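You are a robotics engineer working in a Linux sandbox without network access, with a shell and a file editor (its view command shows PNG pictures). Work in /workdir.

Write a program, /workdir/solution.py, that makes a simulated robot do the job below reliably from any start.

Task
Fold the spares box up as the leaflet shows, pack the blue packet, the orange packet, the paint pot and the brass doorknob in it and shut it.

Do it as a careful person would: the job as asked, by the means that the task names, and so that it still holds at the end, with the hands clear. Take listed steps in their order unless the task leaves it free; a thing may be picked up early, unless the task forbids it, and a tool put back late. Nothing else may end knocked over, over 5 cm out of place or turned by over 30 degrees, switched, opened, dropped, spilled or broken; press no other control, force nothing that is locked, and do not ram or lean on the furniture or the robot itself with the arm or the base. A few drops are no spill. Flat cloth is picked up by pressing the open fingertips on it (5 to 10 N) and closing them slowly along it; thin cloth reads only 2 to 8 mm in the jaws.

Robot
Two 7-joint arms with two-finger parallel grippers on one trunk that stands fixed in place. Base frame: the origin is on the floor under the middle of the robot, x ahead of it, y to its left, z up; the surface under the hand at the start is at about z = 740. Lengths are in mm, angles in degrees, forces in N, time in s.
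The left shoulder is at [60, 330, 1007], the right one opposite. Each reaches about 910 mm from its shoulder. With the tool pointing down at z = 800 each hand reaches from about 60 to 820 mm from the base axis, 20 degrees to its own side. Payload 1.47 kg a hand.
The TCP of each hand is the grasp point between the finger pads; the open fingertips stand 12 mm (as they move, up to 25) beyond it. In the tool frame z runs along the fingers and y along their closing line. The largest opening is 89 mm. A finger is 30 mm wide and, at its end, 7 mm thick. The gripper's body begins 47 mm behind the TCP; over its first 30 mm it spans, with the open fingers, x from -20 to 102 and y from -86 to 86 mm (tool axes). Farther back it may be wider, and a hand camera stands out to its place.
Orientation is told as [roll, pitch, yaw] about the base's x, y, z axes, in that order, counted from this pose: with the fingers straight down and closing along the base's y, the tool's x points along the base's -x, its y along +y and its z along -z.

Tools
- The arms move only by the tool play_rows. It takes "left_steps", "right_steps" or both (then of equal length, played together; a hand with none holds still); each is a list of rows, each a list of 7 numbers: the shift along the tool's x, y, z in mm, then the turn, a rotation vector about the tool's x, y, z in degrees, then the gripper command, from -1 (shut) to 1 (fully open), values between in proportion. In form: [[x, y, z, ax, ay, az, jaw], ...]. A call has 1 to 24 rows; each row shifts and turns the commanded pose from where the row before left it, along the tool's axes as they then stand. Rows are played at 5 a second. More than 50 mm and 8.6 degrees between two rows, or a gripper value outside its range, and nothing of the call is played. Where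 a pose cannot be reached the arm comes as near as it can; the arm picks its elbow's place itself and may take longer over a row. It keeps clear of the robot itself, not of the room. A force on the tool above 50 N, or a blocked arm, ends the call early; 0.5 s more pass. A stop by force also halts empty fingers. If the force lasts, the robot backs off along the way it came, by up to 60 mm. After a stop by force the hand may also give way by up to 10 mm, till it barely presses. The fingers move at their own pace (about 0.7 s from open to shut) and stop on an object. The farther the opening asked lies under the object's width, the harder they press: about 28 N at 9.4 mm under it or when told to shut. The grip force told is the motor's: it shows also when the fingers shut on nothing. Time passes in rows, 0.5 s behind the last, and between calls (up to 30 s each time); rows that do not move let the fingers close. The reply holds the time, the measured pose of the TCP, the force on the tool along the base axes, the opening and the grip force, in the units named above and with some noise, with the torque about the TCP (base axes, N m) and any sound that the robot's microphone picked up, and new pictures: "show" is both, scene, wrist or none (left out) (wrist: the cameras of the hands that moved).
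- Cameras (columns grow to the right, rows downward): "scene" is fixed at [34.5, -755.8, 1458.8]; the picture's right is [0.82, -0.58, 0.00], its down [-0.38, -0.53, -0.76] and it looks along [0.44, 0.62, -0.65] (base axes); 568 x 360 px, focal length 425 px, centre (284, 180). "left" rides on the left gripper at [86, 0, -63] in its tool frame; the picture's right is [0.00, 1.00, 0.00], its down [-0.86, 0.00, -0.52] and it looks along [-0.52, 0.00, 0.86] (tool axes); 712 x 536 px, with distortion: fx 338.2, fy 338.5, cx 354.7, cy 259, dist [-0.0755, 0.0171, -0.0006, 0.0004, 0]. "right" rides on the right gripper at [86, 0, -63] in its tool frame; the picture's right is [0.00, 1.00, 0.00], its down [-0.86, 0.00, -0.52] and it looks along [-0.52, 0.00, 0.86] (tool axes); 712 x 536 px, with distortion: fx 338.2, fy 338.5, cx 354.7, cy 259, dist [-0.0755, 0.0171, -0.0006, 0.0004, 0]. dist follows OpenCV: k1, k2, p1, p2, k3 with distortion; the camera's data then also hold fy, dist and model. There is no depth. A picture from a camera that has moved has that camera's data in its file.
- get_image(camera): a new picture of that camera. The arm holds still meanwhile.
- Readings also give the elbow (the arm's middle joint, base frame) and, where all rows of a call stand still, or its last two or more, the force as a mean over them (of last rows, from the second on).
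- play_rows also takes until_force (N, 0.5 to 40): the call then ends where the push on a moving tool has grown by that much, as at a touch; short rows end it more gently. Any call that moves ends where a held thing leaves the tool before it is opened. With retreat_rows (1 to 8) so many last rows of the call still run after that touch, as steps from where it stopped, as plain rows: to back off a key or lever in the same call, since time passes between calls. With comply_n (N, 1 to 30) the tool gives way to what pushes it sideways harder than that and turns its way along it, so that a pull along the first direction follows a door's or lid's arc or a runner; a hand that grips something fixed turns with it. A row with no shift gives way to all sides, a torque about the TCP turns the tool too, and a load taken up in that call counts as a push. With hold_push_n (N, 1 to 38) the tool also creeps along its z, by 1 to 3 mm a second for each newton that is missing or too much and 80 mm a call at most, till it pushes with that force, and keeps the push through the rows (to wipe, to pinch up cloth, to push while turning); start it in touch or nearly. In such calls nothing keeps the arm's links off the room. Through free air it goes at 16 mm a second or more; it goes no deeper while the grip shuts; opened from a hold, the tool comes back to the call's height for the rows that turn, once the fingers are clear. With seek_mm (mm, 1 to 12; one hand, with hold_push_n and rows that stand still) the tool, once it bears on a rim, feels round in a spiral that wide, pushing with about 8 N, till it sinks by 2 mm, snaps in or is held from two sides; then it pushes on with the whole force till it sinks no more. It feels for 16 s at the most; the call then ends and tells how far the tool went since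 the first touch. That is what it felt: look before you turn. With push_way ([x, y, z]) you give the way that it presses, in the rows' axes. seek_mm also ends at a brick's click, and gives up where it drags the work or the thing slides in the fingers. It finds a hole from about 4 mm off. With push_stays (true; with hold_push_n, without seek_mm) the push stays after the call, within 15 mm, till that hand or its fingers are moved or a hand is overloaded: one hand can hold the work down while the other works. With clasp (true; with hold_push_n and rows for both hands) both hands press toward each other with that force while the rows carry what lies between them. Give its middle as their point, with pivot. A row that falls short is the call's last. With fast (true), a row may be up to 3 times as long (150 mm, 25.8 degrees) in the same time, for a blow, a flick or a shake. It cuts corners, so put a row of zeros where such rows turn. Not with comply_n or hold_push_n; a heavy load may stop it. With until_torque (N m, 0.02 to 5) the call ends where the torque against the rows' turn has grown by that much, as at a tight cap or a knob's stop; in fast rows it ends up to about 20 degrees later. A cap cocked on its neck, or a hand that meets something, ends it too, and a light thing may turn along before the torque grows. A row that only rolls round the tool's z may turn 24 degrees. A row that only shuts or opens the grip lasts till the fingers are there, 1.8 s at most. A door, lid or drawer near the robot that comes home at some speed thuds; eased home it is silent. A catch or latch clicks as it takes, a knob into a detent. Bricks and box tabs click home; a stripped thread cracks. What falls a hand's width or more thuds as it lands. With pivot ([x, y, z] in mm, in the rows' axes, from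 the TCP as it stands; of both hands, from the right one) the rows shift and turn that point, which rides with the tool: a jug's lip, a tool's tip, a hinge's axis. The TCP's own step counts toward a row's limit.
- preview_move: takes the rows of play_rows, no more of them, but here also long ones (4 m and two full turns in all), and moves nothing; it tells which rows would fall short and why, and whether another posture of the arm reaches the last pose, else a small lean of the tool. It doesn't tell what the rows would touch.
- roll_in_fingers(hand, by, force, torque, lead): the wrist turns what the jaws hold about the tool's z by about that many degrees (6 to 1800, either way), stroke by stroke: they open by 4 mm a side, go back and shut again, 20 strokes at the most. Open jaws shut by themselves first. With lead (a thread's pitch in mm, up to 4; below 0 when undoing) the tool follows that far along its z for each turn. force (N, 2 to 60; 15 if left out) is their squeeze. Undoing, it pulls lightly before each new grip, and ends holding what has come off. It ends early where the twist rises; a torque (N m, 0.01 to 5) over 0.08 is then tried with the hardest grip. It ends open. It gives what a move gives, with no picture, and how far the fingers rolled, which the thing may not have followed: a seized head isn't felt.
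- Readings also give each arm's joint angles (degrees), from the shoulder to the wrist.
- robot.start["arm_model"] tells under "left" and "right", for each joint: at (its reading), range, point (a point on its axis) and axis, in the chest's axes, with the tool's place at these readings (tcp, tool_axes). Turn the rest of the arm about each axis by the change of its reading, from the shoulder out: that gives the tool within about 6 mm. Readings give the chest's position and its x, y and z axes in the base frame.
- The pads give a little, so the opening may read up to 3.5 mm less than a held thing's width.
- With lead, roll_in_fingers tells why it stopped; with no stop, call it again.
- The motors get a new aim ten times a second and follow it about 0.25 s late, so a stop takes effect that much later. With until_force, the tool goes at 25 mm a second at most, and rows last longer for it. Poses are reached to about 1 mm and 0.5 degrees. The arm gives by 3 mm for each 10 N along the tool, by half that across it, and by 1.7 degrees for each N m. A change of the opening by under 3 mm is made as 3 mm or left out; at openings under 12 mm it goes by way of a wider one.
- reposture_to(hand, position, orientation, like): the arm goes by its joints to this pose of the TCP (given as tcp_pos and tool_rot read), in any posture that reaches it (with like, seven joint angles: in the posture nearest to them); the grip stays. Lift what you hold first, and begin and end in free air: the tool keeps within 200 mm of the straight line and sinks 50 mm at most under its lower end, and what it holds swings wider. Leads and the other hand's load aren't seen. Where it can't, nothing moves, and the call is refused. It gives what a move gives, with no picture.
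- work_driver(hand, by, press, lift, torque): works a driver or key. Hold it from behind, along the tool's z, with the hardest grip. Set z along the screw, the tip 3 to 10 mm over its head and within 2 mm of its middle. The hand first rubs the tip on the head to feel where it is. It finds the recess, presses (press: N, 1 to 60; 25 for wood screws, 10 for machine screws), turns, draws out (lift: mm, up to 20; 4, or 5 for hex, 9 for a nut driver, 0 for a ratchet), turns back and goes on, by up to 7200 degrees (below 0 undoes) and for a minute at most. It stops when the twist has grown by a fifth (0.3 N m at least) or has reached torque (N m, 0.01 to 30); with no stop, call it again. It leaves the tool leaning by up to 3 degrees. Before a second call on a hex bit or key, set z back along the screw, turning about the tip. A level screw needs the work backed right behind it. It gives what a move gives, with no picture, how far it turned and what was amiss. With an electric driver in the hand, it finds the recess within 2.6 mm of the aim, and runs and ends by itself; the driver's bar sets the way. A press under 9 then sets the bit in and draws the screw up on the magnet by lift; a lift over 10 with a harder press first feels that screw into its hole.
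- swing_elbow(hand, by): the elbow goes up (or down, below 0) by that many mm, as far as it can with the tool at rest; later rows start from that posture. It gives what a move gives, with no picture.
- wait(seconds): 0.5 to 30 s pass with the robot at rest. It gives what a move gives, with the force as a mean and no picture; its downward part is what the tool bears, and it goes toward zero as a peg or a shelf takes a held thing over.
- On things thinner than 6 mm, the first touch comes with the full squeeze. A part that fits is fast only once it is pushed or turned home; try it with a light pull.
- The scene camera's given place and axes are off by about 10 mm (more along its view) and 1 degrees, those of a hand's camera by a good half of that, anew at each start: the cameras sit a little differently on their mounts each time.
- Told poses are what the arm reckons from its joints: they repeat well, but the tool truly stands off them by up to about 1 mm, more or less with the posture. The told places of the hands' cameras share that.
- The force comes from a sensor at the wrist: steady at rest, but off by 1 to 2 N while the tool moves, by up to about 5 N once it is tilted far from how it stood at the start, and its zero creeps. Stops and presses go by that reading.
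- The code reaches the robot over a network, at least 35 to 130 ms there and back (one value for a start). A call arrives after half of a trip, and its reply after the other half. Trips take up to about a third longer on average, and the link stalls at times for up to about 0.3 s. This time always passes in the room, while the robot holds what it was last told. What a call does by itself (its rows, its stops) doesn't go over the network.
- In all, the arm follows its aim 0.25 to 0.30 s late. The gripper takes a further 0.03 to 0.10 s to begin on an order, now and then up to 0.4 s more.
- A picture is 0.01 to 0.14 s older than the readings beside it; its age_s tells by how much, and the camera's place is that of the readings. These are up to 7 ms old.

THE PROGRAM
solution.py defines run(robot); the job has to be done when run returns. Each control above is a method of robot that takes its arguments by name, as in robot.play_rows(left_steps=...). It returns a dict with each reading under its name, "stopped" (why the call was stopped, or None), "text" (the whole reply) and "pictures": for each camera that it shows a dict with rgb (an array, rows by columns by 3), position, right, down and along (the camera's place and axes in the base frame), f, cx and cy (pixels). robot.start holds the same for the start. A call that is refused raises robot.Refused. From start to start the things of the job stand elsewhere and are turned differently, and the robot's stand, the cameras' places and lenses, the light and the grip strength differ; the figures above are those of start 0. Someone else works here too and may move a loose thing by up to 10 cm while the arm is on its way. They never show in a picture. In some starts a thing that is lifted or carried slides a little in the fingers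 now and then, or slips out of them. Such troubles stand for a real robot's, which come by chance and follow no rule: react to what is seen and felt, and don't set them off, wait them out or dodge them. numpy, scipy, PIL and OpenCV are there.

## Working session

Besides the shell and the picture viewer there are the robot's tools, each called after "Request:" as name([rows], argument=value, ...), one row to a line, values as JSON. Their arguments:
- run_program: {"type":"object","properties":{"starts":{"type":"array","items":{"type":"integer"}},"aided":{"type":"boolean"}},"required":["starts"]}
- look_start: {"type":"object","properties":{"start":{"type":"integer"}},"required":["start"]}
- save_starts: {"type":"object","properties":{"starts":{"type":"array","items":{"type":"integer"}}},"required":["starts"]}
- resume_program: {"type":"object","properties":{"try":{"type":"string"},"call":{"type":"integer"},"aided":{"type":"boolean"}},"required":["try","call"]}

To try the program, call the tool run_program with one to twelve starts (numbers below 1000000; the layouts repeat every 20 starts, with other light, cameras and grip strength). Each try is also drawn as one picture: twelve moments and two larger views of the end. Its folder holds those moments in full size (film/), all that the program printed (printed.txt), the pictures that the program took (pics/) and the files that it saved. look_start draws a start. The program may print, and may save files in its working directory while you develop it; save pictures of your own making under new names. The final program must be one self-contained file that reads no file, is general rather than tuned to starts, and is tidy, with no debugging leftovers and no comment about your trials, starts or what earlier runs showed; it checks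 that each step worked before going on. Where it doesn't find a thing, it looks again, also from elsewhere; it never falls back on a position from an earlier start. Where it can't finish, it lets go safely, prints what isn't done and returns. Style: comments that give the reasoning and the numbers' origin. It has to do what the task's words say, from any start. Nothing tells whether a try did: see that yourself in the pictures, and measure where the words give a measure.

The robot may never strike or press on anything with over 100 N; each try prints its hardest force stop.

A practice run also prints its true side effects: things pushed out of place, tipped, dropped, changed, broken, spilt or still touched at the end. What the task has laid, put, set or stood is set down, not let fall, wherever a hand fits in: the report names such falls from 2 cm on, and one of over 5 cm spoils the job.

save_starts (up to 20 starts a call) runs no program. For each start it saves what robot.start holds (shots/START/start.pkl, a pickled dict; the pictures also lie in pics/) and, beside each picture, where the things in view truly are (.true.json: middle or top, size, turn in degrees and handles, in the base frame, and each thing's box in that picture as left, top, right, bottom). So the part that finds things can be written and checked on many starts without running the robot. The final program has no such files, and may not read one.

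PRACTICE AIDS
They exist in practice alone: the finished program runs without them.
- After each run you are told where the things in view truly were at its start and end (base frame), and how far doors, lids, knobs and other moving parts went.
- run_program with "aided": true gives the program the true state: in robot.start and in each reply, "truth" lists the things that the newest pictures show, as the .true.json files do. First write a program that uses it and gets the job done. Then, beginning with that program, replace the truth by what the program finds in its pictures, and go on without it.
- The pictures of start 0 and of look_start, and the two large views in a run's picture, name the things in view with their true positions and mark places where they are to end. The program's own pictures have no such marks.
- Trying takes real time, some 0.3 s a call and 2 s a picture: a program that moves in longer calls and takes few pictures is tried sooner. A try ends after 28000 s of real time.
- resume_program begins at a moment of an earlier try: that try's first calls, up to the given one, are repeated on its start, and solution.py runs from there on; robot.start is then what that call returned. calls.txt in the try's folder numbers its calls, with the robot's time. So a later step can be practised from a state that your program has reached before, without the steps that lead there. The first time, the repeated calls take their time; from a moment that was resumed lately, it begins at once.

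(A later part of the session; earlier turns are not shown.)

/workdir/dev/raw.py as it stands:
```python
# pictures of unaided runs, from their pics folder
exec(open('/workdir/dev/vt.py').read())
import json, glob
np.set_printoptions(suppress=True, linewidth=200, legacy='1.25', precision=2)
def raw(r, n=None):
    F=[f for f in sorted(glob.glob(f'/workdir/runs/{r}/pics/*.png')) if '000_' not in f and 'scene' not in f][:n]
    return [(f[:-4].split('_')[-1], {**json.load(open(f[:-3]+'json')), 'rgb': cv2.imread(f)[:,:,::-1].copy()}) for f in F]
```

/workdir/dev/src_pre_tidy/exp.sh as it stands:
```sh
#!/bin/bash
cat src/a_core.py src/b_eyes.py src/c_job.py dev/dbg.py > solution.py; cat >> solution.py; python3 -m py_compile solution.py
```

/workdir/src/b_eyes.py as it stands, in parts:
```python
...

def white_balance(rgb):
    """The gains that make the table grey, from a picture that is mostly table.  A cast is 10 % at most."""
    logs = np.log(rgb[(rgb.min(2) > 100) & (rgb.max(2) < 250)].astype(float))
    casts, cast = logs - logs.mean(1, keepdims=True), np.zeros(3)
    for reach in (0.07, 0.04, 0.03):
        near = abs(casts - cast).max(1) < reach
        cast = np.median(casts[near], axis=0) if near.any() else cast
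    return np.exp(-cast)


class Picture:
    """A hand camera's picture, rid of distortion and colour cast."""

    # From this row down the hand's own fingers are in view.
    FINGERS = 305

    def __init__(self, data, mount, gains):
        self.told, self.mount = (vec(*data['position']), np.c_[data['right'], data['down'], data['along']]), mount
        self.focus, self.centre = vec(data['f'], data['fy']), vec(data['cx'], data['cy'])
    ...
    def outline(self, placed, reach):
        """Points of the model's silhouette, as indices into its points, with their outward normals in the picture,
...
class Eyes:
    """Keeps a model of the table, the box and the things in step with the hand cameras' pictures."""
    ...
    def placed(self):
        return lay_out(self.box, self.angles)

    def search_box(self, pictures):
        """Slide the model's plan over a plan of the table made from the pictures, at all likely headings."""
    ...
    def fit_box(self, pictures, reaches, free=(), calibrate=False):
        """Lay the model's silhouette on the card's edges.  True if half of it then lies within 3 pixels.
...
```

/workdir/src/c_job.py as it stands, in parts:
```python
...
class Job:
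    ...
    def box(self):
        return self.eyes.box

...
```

```bash
cd /workdir && python3 - <<'E'
p='src/b_eyes.py'; s=open(p).read()
a=s.index("def white_balance(rgb):"); b=s.index("class Picture:")
open('dev/wb_old.py','w').write(s[a:b].replace('white_balance','wb_old'))
s=s[:a]+'''def white_balance(rgb):
    """The gains that make the table grey, from a picture in which it is a third or more of what is bright.

    Light and camera together can make the table as tan as card is otherwise.  But whatever the cast, it is the least
    tan of the large bright surfaces; only blue cloth, by far, and small things lie below it."""
    logs = np.log(rgb[(rgb.min(2) > max(40, np.percentile(rgb.min(2), 90) / 2)) & (rgb.max(2) < 254)].astype(float))
    casts = logs - logs.mean(1, keepdims=True)
    tan = casts[:, 0] - casts[:, 2]
    near = abs(tan - np.percentile(tan[tan > -0.35], 20)) < 0.03
    for _ in range(4):
        cast = np.median(casts[near], axis=0)
        near = abs(casts - cast).max(1) < 0.03
    return np.exp(-cast)


'''+s[b:]
open(p,'w').write(s)
E
python3 - <<'E'
exec(open('/workdir/dev/raw.py').read()); exec(open('/workdir/dev/wb_old.py').read())
runs=[f.split('/')[-1] for f in sorted(glob.glob('/workdir/runs/06[235689]_*')+glob.glob('/workdir/runs/070_*'))]; mx=0
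for r in runs:
    for h,d in raw(r,2):
        a,b=wb_old(d['rgb'][:305]),white_balance(d['rgb'][:305])
        if abs(a-b).max()>.006: print(r,h,a,b)
print(len(runs))
R=raw('070_start1076',12); e=Eyes(None)
for h,d in R: print(h[0], white_balance(d['rgb'][:305]), end=' ')
for h,d in R[:2]: e.gains[h]=white_balance(d['rgb'][:305])
P=[Picture(d,e.mounts[h],e.gains[h]) for h,d in R]
print(e.search_box(P[:2]), e.fit_box(P[:2],(16,8)), e.fit_box(P[2:],(24,12,6,4),calibrate=True), e.box.origin, e.box.yaw)
print([(len(o[0]),o[3]) for o in (p.outline(e.placed(),4) for p in P[2:])])
E
```

```text
070_start1076 right [1.01 0.97 1.02] [0.91 0.97 1.13]
28
l [0.96 1.   1.04] r [0.91 0.97 1.13] l [0.98 0.99 1.03] r [0.91 0.97 1.13] l [0.97 0.99 1.04] r [0.91 0.97 1.13] l [0.97 0.99 1.04] r [0.91 0.97 1.13] l [0.97 0.99 1.03] r [0.91 0.97 1.14] l [0.98 0.99 1.03] r [0.91 0.97 1.13] True True True [447.21 -17.49 740.  ] 21.34327379103493
[(114, 126), (123, 123), (55, 66), (95, 95), (58, 58), (55, 55), (70, 90), (75, 75), (92, 120), (123, 124)]
```

Request:
save_starts(starts=[5000,5001,5002,5003,5004,5005,5006,5007,5008,5009,5010,5011,5012,5013,5014,5015,5016,5017,5018,5019])

```text
shots/5000: start.pkl, pics/000_scene.true.json, pics/000_right.true.json, pics/000_left.true.json
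shots/5001: start.pkl, pics/000_scene.true.json, pics/000_right.true.json, pics/000_left.true.json
shots/5002: start.pkl, pics/000_scene.true.json, pics/000_right.true.json, pics/000_left.true.json
shots/5003: start.pkl, pics/000_scene.true.json, pics/000_right.true.json, pics/000_left.true.json
shots/5004: start.pkl, pics/000_scene.true.json, pics/000_right.true.json, pics/000_left.true.json
shots/5005: start.pkl, pics/000_scene.true.json, pics/000_right.true.json, pics/000_left.true.json
shots/5006: start.pkl, pics/000_scene.true.json, pics/000_right.true.json, pics/000_left.true.json
shots/5007: start.pkl, pics/000_scene.true.json, pics/000_right.true.json, pics/000_left.true.json
shots/5008: start.pkl, pics/000_scene.true.json, pics/000_right.true.json, pics/000_left.true.json
shots/5009: start.pkl, pics/000_scene.true.json, pics/000_right.true.json, pics/000_left.true.json
shots/5010: start.pkl, pics/000_scene.true.json, pics/000_right.true.json, pics/000_left.true.json
shots/5011: start.pkl, pics/000_scene.true.json, pics/000_right.true.json, pics/000_left.true.json
shots/5012: start.pkl, pics/000_scene.true.json, pics/000_right.true.json, pics/000_left.true.json
shots/5013: start.pkl, pics/000_scene.true.json, pics/000_right.true.json, pics/000_left.true.json
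shots/5014: start.pkl, pics/000_scene.true.json, pics/000_right.true.json, pics/000_left.true.json
shots/5015: start.pkl, pics/000_scene.true.json, pics/000_right.true.json, pics/000_left.true.json
shots/5016: start.pkl, pics/000_scene.true.json, pics/000_right.true.json, pics/000_left.true.json
shots/5017: start.pkl, pics/000_scene.true.json, pics/000_right.true.json, pics/000_left.true.json
shots/5018: start.pkl, pics/000_scene.true.json, pics/000_right.true.json, pics/000_left.true.json
shots/5019: start.pkl, pics/000_scene.true.json, pics/000_right.true.json, pics/000_left.true.json
```

```bash
cd /workdir; ls; ls runs | tail -5; cat src/b_eyes.py
```

```text
__pycache__
a.png
b.png
dev
m0.png
m1.png
pics
runs
shots
solution.py
src
start0
070_start563
070_start687
070_start709
070_start832
070_start954
# The blank as it lies flat, measured in pictures of it.  Its creases lie half way up the card.
CARD, HALF = 3.0, 1.5
BASE_X, BASE_Y, EAR_Y, WING_X, FLAP_Y = 86.5, 91.6, 88.2, 82.2, 313.0
WALL, WING, FLAP, FRONT = 48.1, 40.8, 40.5, 100.4
RIM = WALL + HALF
# The flat blank's centre of friction lies so far toward the lid.
MIDDLE = 75.0
# Length, width and height, in the order in which the task lists the things.
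THINGS = {'blue packet': (58, 40, 22), 'orange packet': (70, 42, 24), 'paint pot': (37, 37, 36),
          'brass doorknob': (34, 34, 30)}
# A grid over all of the table that the arms can reach.
CELL = 4
GRID = np.array([[(x, y, TABLE) for y in range(-800, 900, CELL)] for x in range(-100, 1000, CELL)])


class Panel:
    """A convex piece of card that hangs on its parent by a crease, `crease` from the origin toward `outward`."""

    def __init__(self, parent, outward, crease, outline):
        self.parent, self.axis = parent, np.cross((*outward, 0), Z)
        self.pivot = vec(*np.multiply(outward, crease), HALF)
        points, tangents = [], []
        for a, b in zip(vec(*outline), np.roll(outline, -1, 0)):
            length = np.linalg.norm(b - a)
            for part in np.linspace(0, 1, int(length / 5) + 1, endpoint=False):
                points.append(a + part * (b - a))
                tangents.append((b - a) / length * (part > 0))
        # The outline on the under side, then on the upper side.  Corners have no tangent.
        self.points = np.vstack([np.c_[points, np.full(len(points), z)] for z in (0, CARD)])
        self.tangents = np.tile(np.c_[tangents, np.zeros(len(points))], (2, 1))


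def make_panels():
    def whole(*half):
        return [*half, *[(-x, y) for x, y in half[::-1]]]

    panels = {
        'base': Panel(None, (0, 0), 0, whole((86.5, -91.6), (86.5, 91.6))),
        'front': Panel('base', (0, -1), BASE_Y, whole((88, -139.7), (88, -91.6))),
        'top': Panel('front', (0, -1), BASE_Y + WALL, whole((84.5, -146.5), (84.5, -139.7))),
        'inner': Panel('top', (0, -1), 146.5, whole((81.5, -192), (84, -146.5))),
        'back': Panel('base', (0, 1), BASE_Y, whole((87, 91.6), (87, 139.7))),
        'lid': Panel('back', (0, 1), BASE_Y + WALL, whole((83, 139.7), (83, 313))),
        'flap': Panel('lid', (0, 1), FLAP_Y, whole((78, 313), (66, 353.5)))}
    wing = [(82.2, 146), (94, 149.5), (101, 154.5), (109, 165), (117, 178), (123, 191), (123, 291), (82.2, 306.5)]
    for side in (1, -1):
        def flip(*outline):
            return [(side * x, y) for x, y in outline]
        panels['tab', side] = Panel('inner', (0, -1), 192, flip((32, -192), (32, -195.5), (64, -195.5), (64, -192)))
        panels['wing', side] = Panel('lid', (side, 0), WING_X, flip(*wing))
        panels['side', side] = Panel('base', (side, 0), BASE_X,
                                     flip((86.5, -88.2), (134.7, -88.2), (134.7, 88.2), (86.5, 88.2)))
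        for end, tip in ((-1, 147.5), (1, 144)):
            ear = flip((89.5, 88.2), (133, 88.2), (133, tip - 20), (124, tip), (89.5, tip))
            panels['ear', side, end] = Panel(('side', side), (0, end), EAR_Y, [(x, end * y) for x, y in ear])
    return panels


PANELS = make_panels()
FLAT_FRONT, LATCHED = dict(front=0, top=0, inner=0), dict(front=89.5, top=89.5, inner=90)
FLAT_LID, SHUT = dict(back=0, lid=0), dict(back=88, lid=92, flap=87)
SIDES = ('side', 1), ('side', -1)


def lay_out(box, angles):
    """For each panel the turn and shift that take its flat outline to where it stands."""
    placed = {None: (box.axes, box.origin)}
    for name, panel in PANELS.items():
        axes, origin = placed[panel.parent]
        if angles[name]:
            bend = turn(panel.axis, angles[name])
            axes, origin = axes @ bend, origin + axes @ (panel.pivot - bend @ panel.pivot)
        placed[name] = axes, origin
    del placed[None]
    return placed


def points_of(placed):
    return np.vstack([PANELS[name].points @ axes.T + origin for name, (axes, origin) in placed.items()])


def white_balance(rgb):
    """The gains that make the table grey, from a picture in which it is a third or more of what is bright.

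    Light and camera together can make the table as tan as card is otherwise.  But whatever the cast, it is the least
    tan of the large bright surfaces; only blue cloth, by far, and small things lie below it."""
    logs = np.log(rgb[(rgb.min(2) > max(40, np.percentile(rgb.min(2), 90) / 2)) & (rgb.max(2) < 254)].astype(float))
    casts = logs - logs.mean(1, keepdims=True)
    tan = casts[:, 0] - casts[:, 2]
    near = abs(tan - np.percentile(tan[tan > -0.35], 20)) < 0.03
    for _ in range(4):
        cast = np.median(casts[near], axis=0)
        near = abs(casts - cast).max(1) < 0.03
    return np.exp(-cast)


class Picture:
    """A hand camera's picture, rid of distortion and colour cast."""

    # From this row down the hand's own fingers are in view.
    FINGERS = 305

    def __init__(self, data, mount, gains):
        self.told, self.mount = (vec(*data['position']), np.c_[data['right'], data['down'], data['along']]), mount
        self.focus, self.centre = vec(data['f'], data['fy']), vec(data['cx'], data['cy'])
        lens = vec((data['f'], 0, data['cx']), (0, data['fy'], data['cy']), (0, 0, 1))
        rgb = cv2.undistort(np.ascontiguousarray(data['rgb']), lens, vec(*data['dist'])).astype(np.float32)
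        rgb = cv2.GaussianBlur(rgb, (0, 0), 0.7)
        # What is burnt out has no cast to take away.  The offset keeps the grain in the colours of dark parts small.
        self.rgb = rgb * np.float32(gains) ** np.clip((255 - rgb.min(2, keepdims=True)) / 20, 0, 1) + 8
        # Ratios of colours hardly change with the shade, but card looks paler the brighter it is.  Scaled by that, its
        # tan is about 0 on the table, 1 on flat card and 1.6 on standing card, which gets its light from other card.
        pale = np.interp(self.rgb[..., 1], (20, 60, 130, 200, 250, 263), (0.68, 0.53, 0.44, 0.30, 0.22, 0.17))
        tan = np.log(self.rgb[..., 0] / self.rgb[..., 2]) / pale
        flat = tan[:self.FINGERS][abs(tan[:self.FINGERS] - 0.95) < 0.35]
        self.tan = np.float32(tan / (np.median(flat) if flat.size > 5000 else 1))
        self.small = cv2.resize(np.clip(self.tan, 0, 1.8), None, fx=0.5, fy=0.5, interpolation=cv2.INTER_AREA)
        self.size = rgb.shape[:2]

    def camera(self):
        position, axes = self.told
        return position + axes @ self.mount[:3], axes @ turn(self.mount[3:6], 1)

    def project(self, points):
        position, axes = self.camera()
        p = (points - position) @ axes
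        return p[..., :2] / np.maximum(p[..., 2:], 10) * self.focus + self.centre

    def cast(self, pixel, height):
        """Where the ray through a pixel is so high over the table."""
        position, axes = self.camera()
        ray = axes @ vec(*(pixel - self.centre) / self.focus, 1)
        return position + ray * (TABLE + height - position[2]) / min(ray[2], -1e-3)

    def sees(self, pixels, margin=3):
        u, v = np.moveaxis(pixels, -1, 0)
        return (u > margin) & (u < self.size[1] - margin) & (v > margin) & (v < self.FINGERS - margin)

    @staticmethod
    def sample(image, pixels):
        return cv2.remap(image, pixels.astype(np.float32), None, cv2.INTER_LINEAR, borderMode=cv2.BORDER_REPLICATE)

    def shows_table(self, points):
        """The bare table is grey, and even in the arm's shadow half as bright as elsewhere."""
        pixels = self.project(points)
        rgb = self.sample(self.rgb, pixels)
        bright = rgb[..., 1] > np.percentile(self.rgb[..., 1], 90) / 2
        return self.sees(pixels) & bright & (np.ptp(np.log(rgb), axis=2) < 0.13)

    def paint(self, image, points, value, scale=1.0):
        pixels = self.project(points)
        pixels = pixels[(abs(pixels - self.centre) < 900).all(1)]
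        if len(pixels) > 2:
            hull = cv2.convexHull(np.round(((pixels + 0.5) * scale - 0.5) * 16).astype(np.int32))
            cv2.fillConvexPoly(image, hull, value, shift=4)

    def draw(self, placed, scale=1.0):
        """The tan that the box should show, farther panels first."""
        image = np.zeros([round(n * scale) for n in self.size], np.float32)
        slabs = [(PANELS[name].points @ axes.T + origin, axes) for name, (axes, origin) in placed.items()]
        for points, axes in sorted(slabs, key=lambda slab: slab[0][:, 2].mean()):
            self.paint(image, points, 1.6 - 0.6 * axes[2, 2] ** 2, scale)
        return image

    def outline(self, placed, reach):
        """Points of the model's silhouette, as indices into its points, with their outward normals in the picture,
        the nearest step from card to not card along them, and how many were looked for."""
        points = points_of(placed)
        tangents = np.vstack([PANELS[name].tangents @ axes.T for name, (axes, _) in placed.items()])
        other = np.vstack([np.roll(PANELS[name].points, len(PANELS[name].points) // 2, 0) @ axes.T + origin
                           for name, (axes, origin) in placed.items()])
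        at = self.project(points)
        along = self.project(points + tangents) - at
        index = np.flatnonzero(self.sees(at, 6) & (np.linalg.norm(along, axis=1) > 0.2))
        if not len(index):
            return index, at[:0], at[:0], 0
        at, along, other = at[index], along[index], self.project(other[index])
        normal = along[:, ::-1] * (1, -1) / np.linalg.norm(along, axis=1, keepdims=True)
        drawn = self.sample(self.draw(placed), at[:, None] + normal[:, None] * vec(-6, -4, -2, 2, 4, 6)[:, None]) > 0.5
        sign = (drawn[:, 2] & ~drawn[:, 3:].any(1)) * 1 - (drawn[:, 3] & ~drawn[:, :3].any(1))
        normal *= sign[:, None]
        keep = (sign != 0) & (((other - at) * normal).sum(1) <= 0)
        if not keep.any():
            return index[keep], at[keep], at[keep], 0
        index, at, normal = index[keep], at[keep], normal[keep]

        offsets = np.arange(-reach - 3, reach + 3.1, 0.5)
        across = self.sample(self.tan, at[:, None] + normal[:, None] * offsets[:, None])
        means = np.lib.stride_tricks.sliding_window_view(across, 6, axis=1).mean(2)
        inside, outside, offsets = means[:, :-7], means[:, 7:], offsets[6:-6]
        step = (inside - outside) * (inside > 0.6) * (outside < 0.6)
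        best = (np.minimum(step, 0.7) + 0.3 * step - 0.2 * abs(offsets) / reach).argmax(1)
        near = abs(offsets - offsets[best, None]) <= 1.5
        weight = near * np.maximum(step - 0.8 * (step * near).max(1, keepdims=True), 0)
        found = step[np.arange(len(best)), best] > 0.45
        shift = (weight * offsets).sum(1)[found] / weight.sum(1)[found]
        return index[found], normal[found], at[found] + normal[found] * shift[:, None], len(index)

    def mismatch(self, placed):
        """How unlike the model's silhouette the card in the picture is."""
        error = np.clip((self.small - 0.4) / 0.4, 0, 1) - np.minimum(self.draw(placed, 0.5), 1)
        return float(np.sum(error[:self.FINGERS // 2] ** 2))

    def shading_mismatch(self, placed):
        """The same for card that is seen against other card.  Only local contrast counts, so soft shadows don't."""
        error = (self.small - self.draw(placed, 0.5))[:self.FINGERS // 2]
        return float(np.sum((cv2.GaussianBlur(error, (0, 0), 1) - cv2.blur(error, (17, 17))) ** 2))

    def colour(self, name):
        """Where the picture has this thing's colour; the bounds lie half way to card, table and blue cloth."""
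        red, green, blue = cv2.GaussianBlur(self.rgb, (0, 0), 0.8).transpose(2, 0, 1)
        warm, yellow = np.log(red / green), np.log(green / blue)
        if name == 'orange packet':
            glaring = (red > 240) & (warm > 0.19) & (yellow > 0.36)
            return (red - green - 0.35 * (green - blue) > 40) | (warm > 0.7) | glaring
        if name == 'blue packet':
            return (warm < -0.18) & (yellow < -0.15)
        if name == 'paint pot':
            return (warm < -0.025) & (yellow > 0) & (yellow - warm > 0.085) & (green > 60)
        return yellow - 0.9 * warm > 0.36

    def blobs(self, name):
        """The convex outlines of the patches of this thing's colour."""
        mask = cv2.morphologyEx(self.colour(name).astype(np.uint8), cv2.MORPH_OPEN, np.ones((3, 3)))
        # Print and highlights cut a patch in pieces, so pieces that lie near each other count as one.
        groups = cv2.connectedComponents(cv2.dilate(mask, np.ones((13, 13))))[1]
        groups *= mask
        hulls = [cv2.convexHull(np.float32(np.argwhere(groups == k)[:, ::-1]))
                 for k in np.flatnonzero(np.bincount(groups.ravel()) > 40)[1:]]
        return [hull for hull in hulls if cv2.contourArea(hull) > 80]

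    def held(self, name, middle):
        """The row where the held thing begins, or NaN.  The rest of it is too much in the hand's shadow to go by."""
        aim = tuple(map(float, self.project(middle)))
        near = [hull for hull in self.blobs(name) if cv2.pointPolygonTest(hull, aim, True) > -40]
        return min((hull[:, 0, 1].min() for hull in near), default=np.nan)


class Thing:
    """One of the four things, lying one way up on the table or (floor 3) in the box."""

    def __init__(self, frame, size, floor, fit=1.0):
        self.frame, self.size, self.floor, self.fit = frame, size, floor, fit

    def rim(self):
        """Points round its top."""
        length, width, height = self.size
        ring = vec(*[unit(a) for a in range(0, 360, 9)])
        if length != width:
            ring /= abs(ring).max(1, keepdims=True)
        return self.frame.world(np.c_[ring * (length / 2, width / 2), np.full(len(ring), self.floor + height)])


def shapes(name):
    """The ways in which a thing can lie: its size, the points that span its coloured part, and the yaws to try."""
    def rings(*levels):
        return vec(*[(*radius * unit(a), z) for radius, z in levels for a in range(0, 360, 20)])

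    length, width, height = size = THINGS[name]
    if name == 'brass doorknob':
        return [(size, rings((10, 0), (17, 20), (13, 27), (5, 30)), [0])]
    if name == 'paint pot':
        lid = rings((18.5, 30), (18.5, 36))
        return [(size, lid, [0]), ((36, 37, 37), (lid - 18 * Z) @ turn(Y, 90).T + 18.5 * Z, range(0, 360, 10))]
    cube = vec(*[(x, y, z) for x in (-0.5, 0.5) for y in (-0.5, 0.5) for z in (0, 1)])
    return [(s, cube * s, range(0, 180, 3)) for s in (size, (length, height, width), (width, height, length))]


def middle_of(hull):
    m = cv2.moments(hull)
    return vec(m['m10'], m['m01']) / max(m['m00'], 1e-6)


def match_thing(picture, name, blob, floor):
    """The thing whose outline covers the blob best, with the overlap (intersection over union) as its fit."""
    best, middle = None, middle_of(blob)
    for k, (size, points, yaws) in enumerate(shapes(name)):
        height = floor + points[:, 2].mean()
        aim = picture.cast(middle, height)
        for yaw in yaws:
            frame = Frame(*aim[:2], yaw)
            for again in (True, True, False):
                hull = cv2.convexHull(picture.project(frame.world(points) + floor * Z).astype(np.float32))
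                if again:
                    frame = Frame(*(frame.origin + aim - picture.cast(middle_of(hull), height))[:2], yaw)
            both = cv2.intersectConvexConvex(hull, blob)[0]
            # Unless it fits clearly better tipped over, a thing is taken to lie the usual way up.
            fit = both / (cv2.contourArea(hull) + cv2.contourArea(blob) - both) - 0.04 * (k > 0)
            if best is None or fit > best.fit:
                best = Thing(frame, size, floor, fit)
    return best


class Eyes:
    """Keeps a model of the table, the box and the things in step with the hand cameras' pictures."""

    def __init__(self, robot):
        self.robot = robot
        # Each camera's shift and turn on its mount, in its own axes, and the pixels by which its blur widens card.
        self.mounts, self.gains = {hand: np.zeros(7) for hand in HANDS}, {}
        self.box, self.angles, self.things = None, dict.fromkeys(PANELS, 0.0), {}
        self.bare = np.zeros(GRID.shape[:2], bool)

    def snap(self, hand):
        data = self.robot.get_image(camera=hand)['pictures'][hand]
        if hand not in self.gains:
            self.gains[hand] = white_balance(data['rgb'][:Picture.FINGERS])
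        return Picture(data, self.mounts[hand], self.gains[hand])

    # ---- the table ----

    def read_table(self, picture):
        self.bare |= picture.shows_table(GRID)

    def table_edge(self):
        """The x of the near edge, which runs along y: there the share of bare cells steps up."""
        steps = np.convolve(self.bare.sum(1), [1] * 4 + [-1] * 4, 'same')
        return GRID[steps.argmax(), 0, 0] - CELL / 2

    def is_bare(self, p, radius):
        return self.bare[np.linalg.norm(GRID[..., :2] - p, axis=2) < radius].mean() > 0.97

    # ---- the box ----

    def placed(self):
        return lay_out(self.box, self.angles)

    def search_box(self, pictures):
        """Slide the model's plan over a plan of the table made from the pictures, at all likely headings."""
        votes = np.zeros(GRID.shape[:2], np.float32)
        for picture in pictures:
            pixels = picture.project(GRID)
            votes += picture.sees(pixels) * np.clip((picture.sample(picture.tan, pixels) - 0.55) / 0.25, -1, 1)
        votes, best = np.clip(votes, -1, 1), (0, None)
        for yaw in range(-60, 61, 2):
            plan = np.zeros((200, 200), np.uint8)
            for name, (axes, origin) in lay_out(Frame(0, 0, yaw), self.angles).items():
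                points = (PANELS[name].points @ axes.T + origin)[:, 1::-1] / CELL + 100
                cv2.fillConvexPoly(plan, cv2.convexHull(np.round(points).astype(np.int32)), 1)
            pattern = np.float32(2.0 * plan - cv2.dilate(plan, np.ones((11, 11))))
            _, score, _, (j, i) = cv2.minMaxLoc(cv2.matchTemplate(votes, pattern / abs(pattern).sum(), cv2.TM_CCORR))
            if score > best[0]:
                best = score, Frame(*GRID[i + 100, j + 100, :2], yaw)
        # A perfect match of the card and of a 20 mm margin round it scores 1.
        if best[0] > 0.55:
            self.box = best[1]
        return best[0] > 0.55

    def fit_box(self, pictures, reaches, free=(), calibrate=False):
        """Lay the model's silhouette on the card's edges.  True if half of it then lies within 3 pixels.

        The unknowns are the box's pose, the free panels' angles and, to calibrate, the cameras' mounts."""
        mounts = list(self.mounts.values()) if calibrate else []
        x, y, _ = self.box.local(pictures[0].cast(pictures[0].centre, 0))
        # What a view doesn't show stays as it was known: a change by so much weighs as one pixel's misfit.
        spread = np.r_[vec(1, 1, 0.5) * (30 if calibrate else 1), [3] * len(free),
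                       [5, 5, 12, 0.6, 0.6, 0.6, 1] * len(mounts)]

        def misfits(q):
            self.box = Frame(*q[:3]).child(-x, -y, 0)
            self.angles.update(zip(free, q[3:]))
            for mount, values in zip(mounts, q[3 + len(free):].reshape(-1, 7)):
                mount[:] = values
            points = points_of(self.placed())
            return [((picture.project(points[index]) - at) * normal).sum(1) + picture.mount[6]
                    for picture, (index, normal, at, _) in zip(pictures, found)]

        def cost(q):
            """Edges that are far from the model belong to something else, and count less (Cauchy's loss)."""
            misfit = np.concatenate(misfits(q)) * 4 / reach
            return np.r_[np.sign(misfit) * np.sqrt(np.log1p(misfit ** 2)) * reach / 4, (q - known) / spread]

        q = np.r_[self.box.world((x, y, 0))[:2], self.box.yaw, [self.angles[name] for name in free], np.ravel(mounts)]
        for reach in reaches:
            known = q * (np.arange(len(q)) < 3 + len(free))
            found = [picture.outline(self.placed(), reach) for picture in pictures]
            q = least_squares(cost, q, x_scale=spread, max_nfev=12).x
            left_over = misfits(q)
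        return all(np.sum(abs(m) < 3) > max(12, sought / 2) for m, (*_, sought) in zip(left_over, found))

    def likeliest(self, mismatch, candidates, count=1):
        """The sets of angles that make the model look most like a picture."""
        return sorted(candidates, key=lambda c: mismatch(lay_out(self.box, {**self.angles, **c})))[:count]

    def guesses(self, picture, panel):
        """How far a panel may be bent.  A side's ears splay as it goes over; the front has three creases."""
        def scan(name, low, high, fixed):
            return self.likeliest(picture.mismatch, [{**fixed, name: a} for a in range(low, high + 1, 3)])[0]

        if panel == 'front':
            bends = [dict(front=a, top=b, inner=c) for a in (15, 30, 42, 52) for b in (0, 20, 40, 55, 70)
                     for c in (0, 7, 25, 45) if c <= b <= 2 * a]
            return self.likeliest(picture.mismatch, bends, 3) + [FLAT_FRONT, LATCHED]
        if panel == 'lid':
            bends = [dict(back=a, lid=b) for a in range(0, 91, 6) for b in range(0, 85, 6) if b < 2 * a + 20]
            return self.likeliest(picture.mismatch, bends, 3) + [FLAT_LID, SHUT]
        if panel[0] == 'side':
            ears = [('ear', panel[1], end) for end in (1, -1)]
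            guess, = self.likeliest(picture.mismatch, [{panel: a, **dict.fromkeys(ears, ear * (a > 60))}
                                                       for a in (0, *range(24, 106, 3)) for ear in (0, -15, -30)])
            return [scan(ears[1], -72, 12, scan(ears[0], -72, 12, guess)), dict.fromkeys([panel, *ears], 0)]
        if panel[0] == 'ear':
            return self.likeliest(picture.shading_mismatch, [{panel: a} for a in range(-72, 121, 3)])
        return [scan(panel, 24, 114, {}), {panel: 0}]

    def settle(self, picture, guesses):
        """Fit the model from each of these sets of angles.  The best outcome is like the picture and moves little."""
        box, angles, outcomes = self.box, self.angles, []
        # Till the front wall holds them, standing sides lean a little this way and that.
        loose = [name for name in SIDES if angles[name] and angles['front'] < 76]
        for guess in guesses:
            self.box, self.angles = box, {**angles, **guess}
            fits = self.fit_box([picture], (14, 7, 4), [name for name in PANELS if guess.get(name) or name in loose])
            fits &= all(abs(self.angles[name] - angle) < 20 for name, angle in guess.items())
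            # The ears keep the back wall from leaning in.
            fits &= self.angles['back'] < 93
            moved = np.sum((self.box.origin - box.origin) ** 2)
            outcomes.append((not fits, picture.mismatch(self.placed()) + 5 * moved, self.box, self.angles))
        failed, _, self.box, self.angles = min(outcomes, key=lambda outcome: outcome[:2])
        if failed:
            self.box, self.angles = box, angles
        return not failed

    def watch(self, picture, panel=None):
        """Renew the box's place, and the panel's angle.  Each is found better once the other is known."""
        return any([self.settle(picture, self.guesses(picture, panel) if panel else [{}]) for _ in range(2)])

    # ---- the things ----

    def sight(self, picture, name):
        """The best match for a thing, or None.  One that isn't on the card must have bare table beside it."""
        # The ring lies on the table, 14 mm outside the biggest thing's corners.
        matches, ring = [], vec(*[(*55 * unit(a), -20) for a in range(0, 360, 10)])
        for blob in picture.blobs(name):
            p = picture.cast(middle_of(blob), 20)
            x, y, _ = self.box.local(p)
            on_card = abs(x) < BASE_X and -BASE_Y < y < FLAP_Y
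            in_reach = self.table_edge() < p[0] < 800 and abs(p[1]) < 720
            on_table = in_reach and picture.shows_table(p + ring[None]).sum() > 5
            if picture.sees(blob, 2).all() and (on_card or on_table):
                matches.append(match_thing(picture, name, blob, CARD * on_card))
        return max((thing for thing in matches if thing.fit > 0.5), key=lambda thing: thing.fit, default=None)

    def note_things(self, picture):
        """Take over the places of the things that the picture shows well, and tell which they are."""
        seen = {name: thing for name in THINGS if (thing := self.sight(picture, name)) and thing.fit > 0.7}
        self.things.update(seen)
        return seen

    def obstacles(self, name):
        """Points on the tops of the other things and on all card that stands."""
        card = points_of(self.placed())
        return np.vstack([card[card[:, 2] > TABLE + 10]] + [t.rim() for n, t in self.things.items() if n != name])
```

```bash
cd /workdir; cat src/a_core.py
```

```text
"""Fold the spares box, pack the four things in it and shut it.

A model of the blank, a tree of hinged panels, is laid on the hand cameras' pictures.  It tells where the box is
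and how far each panel stands, before and after every step; a step that has not worked is made again.  One hand
holds the box down while the other bends a panel far beyond its place, since card springs back.

Lengths are in mm, angles in degrees, forces in N.  The box's own frame has its origin on the table under the
middle of the base, y toward the lid and x toward the side that is farther from the robot.
"""
import re
from contextlib import suppress
from functools import partial

import cv2
import numpy as np
from scipy.optimize import least_squares
from scipy.spatial.transform import Rotation

X, Y, Z = np.eye(3)
HANDS = ('left', 'right')
SHOULDER = {'left': np.array([60.0, 330.0]), 'right': np.array([60.0, -330.0])}
TABLE = 740.0
# A wrist nearer than about 170 mm to its own shoulder's axis meets the upper arm.
ARM_ROOM = 187.0
# A finger is 30 mm wide and 7 mm thick at its end; its nib, the last 2.7 mm, is set back from the pad's sides.
HALF_FINGER, FINGER_THICK, NIB = 15.0, 7.0, 2.2
FULL_OPEN = 89.0
# Arm and fingers give 1 mm to so many newtons across the tool.
GIVE = 1.8


class Trouble(Exception):
    """A step went wrong in a way that another go may mend."""


class GiveUp(Exception):
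    """A step could not be done."""


def vec(*a):
    return np.array(a, float)


def unit(deg):
    return vec(np.cos(np.radians(deg)), np.sin(np.radians(deg)))


def turn(axis, deg):
    return Rotation.from_rotvec(np.radians(deg) * np.asarray(axis, float)).as_matrix()


def down(yaw):
    """The tool's axes with the fingers straight down.  The camera is at -x for yaw 0, at -y for 90, and so on."""
    return turn(Z, yaw) @ np.diag([-1.0, 1.0, -1.0])


def tip_depth(width):
    """How far the fingertips stand beyond the TCP: they swing on 55 mm links, from 12 mm (open) to 25 mm."""
    return np.sqrt(55.0 ** 2 - (width / 2 - 9.0) ** 2) - 29.9


class Frame:
    """A place on the table with a heading."""

    def __init__(self, x, y, yaw):
        self.origin, self.yaw, self.axes = vec(x, y, TABLE), yaw, turn(Z, yaw)

    def world(self, p):
        return self.origin + np.asarray(p, float) @ self.axes.T

    def local(self, p):
        return (np.asarray(p, float) - self.origin) @ self.axes

    def child(self, x, y, yaw):
        return Frame(*self.world((x, y, 0))[:2], self.yaw + yaw)

    def aim(self, p, axes, width, edge=0.0):
        """The waypoint that puts the middle of the fingertips (moved by edge along the tool's x) at p."""
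        axes = self.axes @ axes
        return self.world(p) - axes @ vec(edge, 0, tip_depth(width)), axes, width


WORLD = Frame(0, 0, 0)


class Arms:
    """Turns waypoints (TCP, tool axes, opening) into rows and keeps track of what was commanded."""

    def __init__(self, robot):
        self.robot, self.reply = robot, robot.start
        self.command = {}
        self.opening = {h: self.width(h) for h in HANDS}
        self.holding = {}
        self.sync(*HANDS)

    def pose(self, hand):
        axes = Rotation.from_euler('xyz', self.reply[hand + '_tool_rot'], degrees=True).as_matrix() @ down(0)
        return vec(*self.reply[hand + '_tcp_pos']), axes

    def width(self, hand):
        return self.reply[hand + '_width']

    def force(self, hand):
        return vec(*self.reply[hand + '_wrist_force'])

    def tip(self, hand, edge=0.0):
        p, axes = self.pose(hand)
        return p + axes @ vec(edge, 0, tip_depth(self.width(hand)))

    def sync(self, *hands):
        for hand in hands:
            self.command[hand] = self.pose(hand)

    def shifted(self, hand, by=(0, 0, 0), width=None):
        p, axes = self.command[hand]
        return p + by, axes, self.opening[hand] if width is None else width

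    @staticmethod
    def unpack(hand, p, axes):
        """Place, lean and yaw.  The last joint allows one turn, which begins at the bearing from the shoulder."""
        normal = np.cross(-Z, axes[:, 2])
        lean = normal * np.arctan2(np.linalg.norm(normal), -axes[2, 2]) / max(np.linalg.norm(normal), 1e-9)
        upright = Rotation.from_rotvec(-lean).as_matrix() @ axes
        yaw = np.degrees(np.arctan2(-upright[0, 1], upright[1, 1]))
        dx, dy = p[:2] - SHOULDER[hand]
        bearing = np.degrees(np.arctan2(dy, dx)) - 10
        return np.r_[p, np.degrees(lean), bearing + (yaw - bearing) % 360]

    def plan(self, paths, step, swing, rows):
        """The rows of each hand, and for each row the number of the waypoint that it leads to."""
        plan, leads_to = {h: [] for h in paths}, []
        for k in range(max(map(len, paths.values()))):
            legs, count = {}, rows
            for hand, path in paths.items():
                p, axes, self.opening[hand] = path[min(k, len(path) - 1)]
                a = self.unpack(hand, *self.command[hand])
                d = self.unpack(hand, p, axes) - a
                legs[hand] = a, d
                count = max(count, np.linalg.norm(d[:3]) / step, np.linalg.norm(d[3:]) / swing)
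            count = int(np.ceil(count - 1e-6))
            leads_to += [k] * count
            for hand, (a, d) in legs.items():
                jaw = float(np.clip(2 * self.opening[hand] / FULL_OPEN - 1, -1, 1))
                for i in range(1, count + 1):
                    q = a + d * i / count
                    (p0, axes0), axes = self.command[hand], turn(q[3:6], 1) @ down(q[6])
                    twist = Rotation.from_matrix(axes0.T @ axes).as_rotvec(degrees=True)
                    plan[hand].append([*map(float, axes0.T @ (q[:3] - p0)), *map(float, twist), jaw])
                    self.command[hand] = q[:3], axes
        return plan, leads_to

    def move(self, step=40, swing=7.5, rows=1, left=None, right=None, carrying=False, **options):
        """Go through the waypoints, at least `rows` rows to each.  True if until_force ended it by a touch.

        step and swing are the mm and degrees per row; the arm allows 50 and 8.6, and 24 rows in a call."""
        paths = {h: p if isinstance(p, list) else [p] for h, p in zip(HANDS, (left, right)) if p is not None}
        for _ in range(6):
            plan, leads_to = self.plan(paths, step, swing, rows)
            for first in range(0, len(leads_to), 24):
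                steps = {h + '_steps': r[first:first + 24] for h, r in plan.items()}
                self.reply = self.robot.play_rows(**steps, **options)
                stop, text = self.reply['stopped'] or '', self.reply['text']
                if stop or 'out of reach' in text:
                    break
            else:
                return False
            self.sync(*paths)
            if 'as was asked' in stop:
                return True
            if 'held thing' not in stop or carrying:
                raise Trouble(stop or re.search(r'.*out of reach.*', text).group())
            # Card that springs out from between the fingers also counts as a lost load: just go on.
            k = leads_to[first + int(re.search(r'row (\d+)', stop).group(1)) - 1]
            paths = {h: p[min(k, len(p) - 1):] for h, p in paths.items()}
        raise Trouble('the move keeps being stopped')

    def pause(self, hand, seconds, width=None):
        self.move(rows=round(5 * seconds), **{hand: self.shifted(hand, width=width)})

    def travel(self, clear=90, **goals):
        """Up till the fingertips are `clear` over the table, across, and down to the goals in free air."""
        paths = {}
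        for hand, (p, axes, width) in goals.items():
            if self.holding.pop(hand, None):
                self.move(**{hand: self.shifted(hand, 30 * Z)})
                self.sync(hand)
            rise = max(0, TABLE + clear - self.tip(hand)[2])
            over = max(0, TABLE + clear - (p + axes[:, 2] * tip_depth(width))[2])
            paths[hand] = [self.shifted(hand, rise * Z), (p + over * Z, axes, width), (p, axes, width)]
            if not over:
                paths[hand].pop()
        self.move(48, **paths)
        # In free air the tool is where it is told to be, so this takes out what earlier contacts left over.
        self.sync(*goals)

    def hold(self, hand, goal, push, against):
        """Press the work down on the table with one hand, and keep pressing."""
        p, axes, width = goal
        if hand not in self.holding or np.linalg.norm(self.pose(hand)[0] - p) > 12:
            self.travel(**{hand: (p + 4 * Z, axes, width)})
            self.holding[hand] = push, self.force(hand)
            self.press(hand, vec(0, 0, 0), 6)
        self.brace(hand, against)

    def brace(self, hand, against):
        """Load the holding hand sideways against a coming push, so that its give doesn't let the card slide.

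        Pressing with a leaning tool leaves a sideways force too."""
        lacking = self.force(hand) - self.holding[hand][1] - against
        self.press(hand, lacking * (1, 1, 0) / GIVE, 3)

    def press(self, hand, by, rows):
        way = [float(v) for v in self.command[hand][1].T @ -Z]
        self.move(rows=rows, hold_push_n=self.holding[hand][0], push_way=way, push_stays=True,
                  **{hand: self.shifted(hand, by)})
        self.sync(hand)

    def let_go(self):
        """Open a little and go straight up, out of whatever the fingers were in."""
        self.holding.clear()
        for hand in HANDS:
            self.sync(hand)
            rise, width = max(0, TABLE + 130 - self.tip(hand)[2]), min(self.width(hand) + 20, FULL_OPEN)
            with suppress(Trouble):
                self.move(15, rows=3, **{hand: [self.shifted(hand, min(rise, 2) * Z, width),
                                                self.shifted(hand, rise * Z, width)]})
            self.sync(hand)

    def reposture(self):
        """Both arms elbow up over their own halves of the table, whichever way their wrists were wound."""
        for hand, side in zip(HANDS, (1, -1)):
            for x, y, z in ((430, 250, 1050), (400, 360, 1100), (450, 160, 1080)):
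                with suppress(self.robot.Refused):
                    self.reply = self.robot.reposture_to(hand=hand, position=[x, y * side, z], orientation=[0, 0, 180],
                                                         like=[12, -20, 0, 120, 0, 78, 12])
                    break
            else:
                raise GiveUp(f'the {hand} arm cannot get into its working posture')
            self.sync(hand)
```

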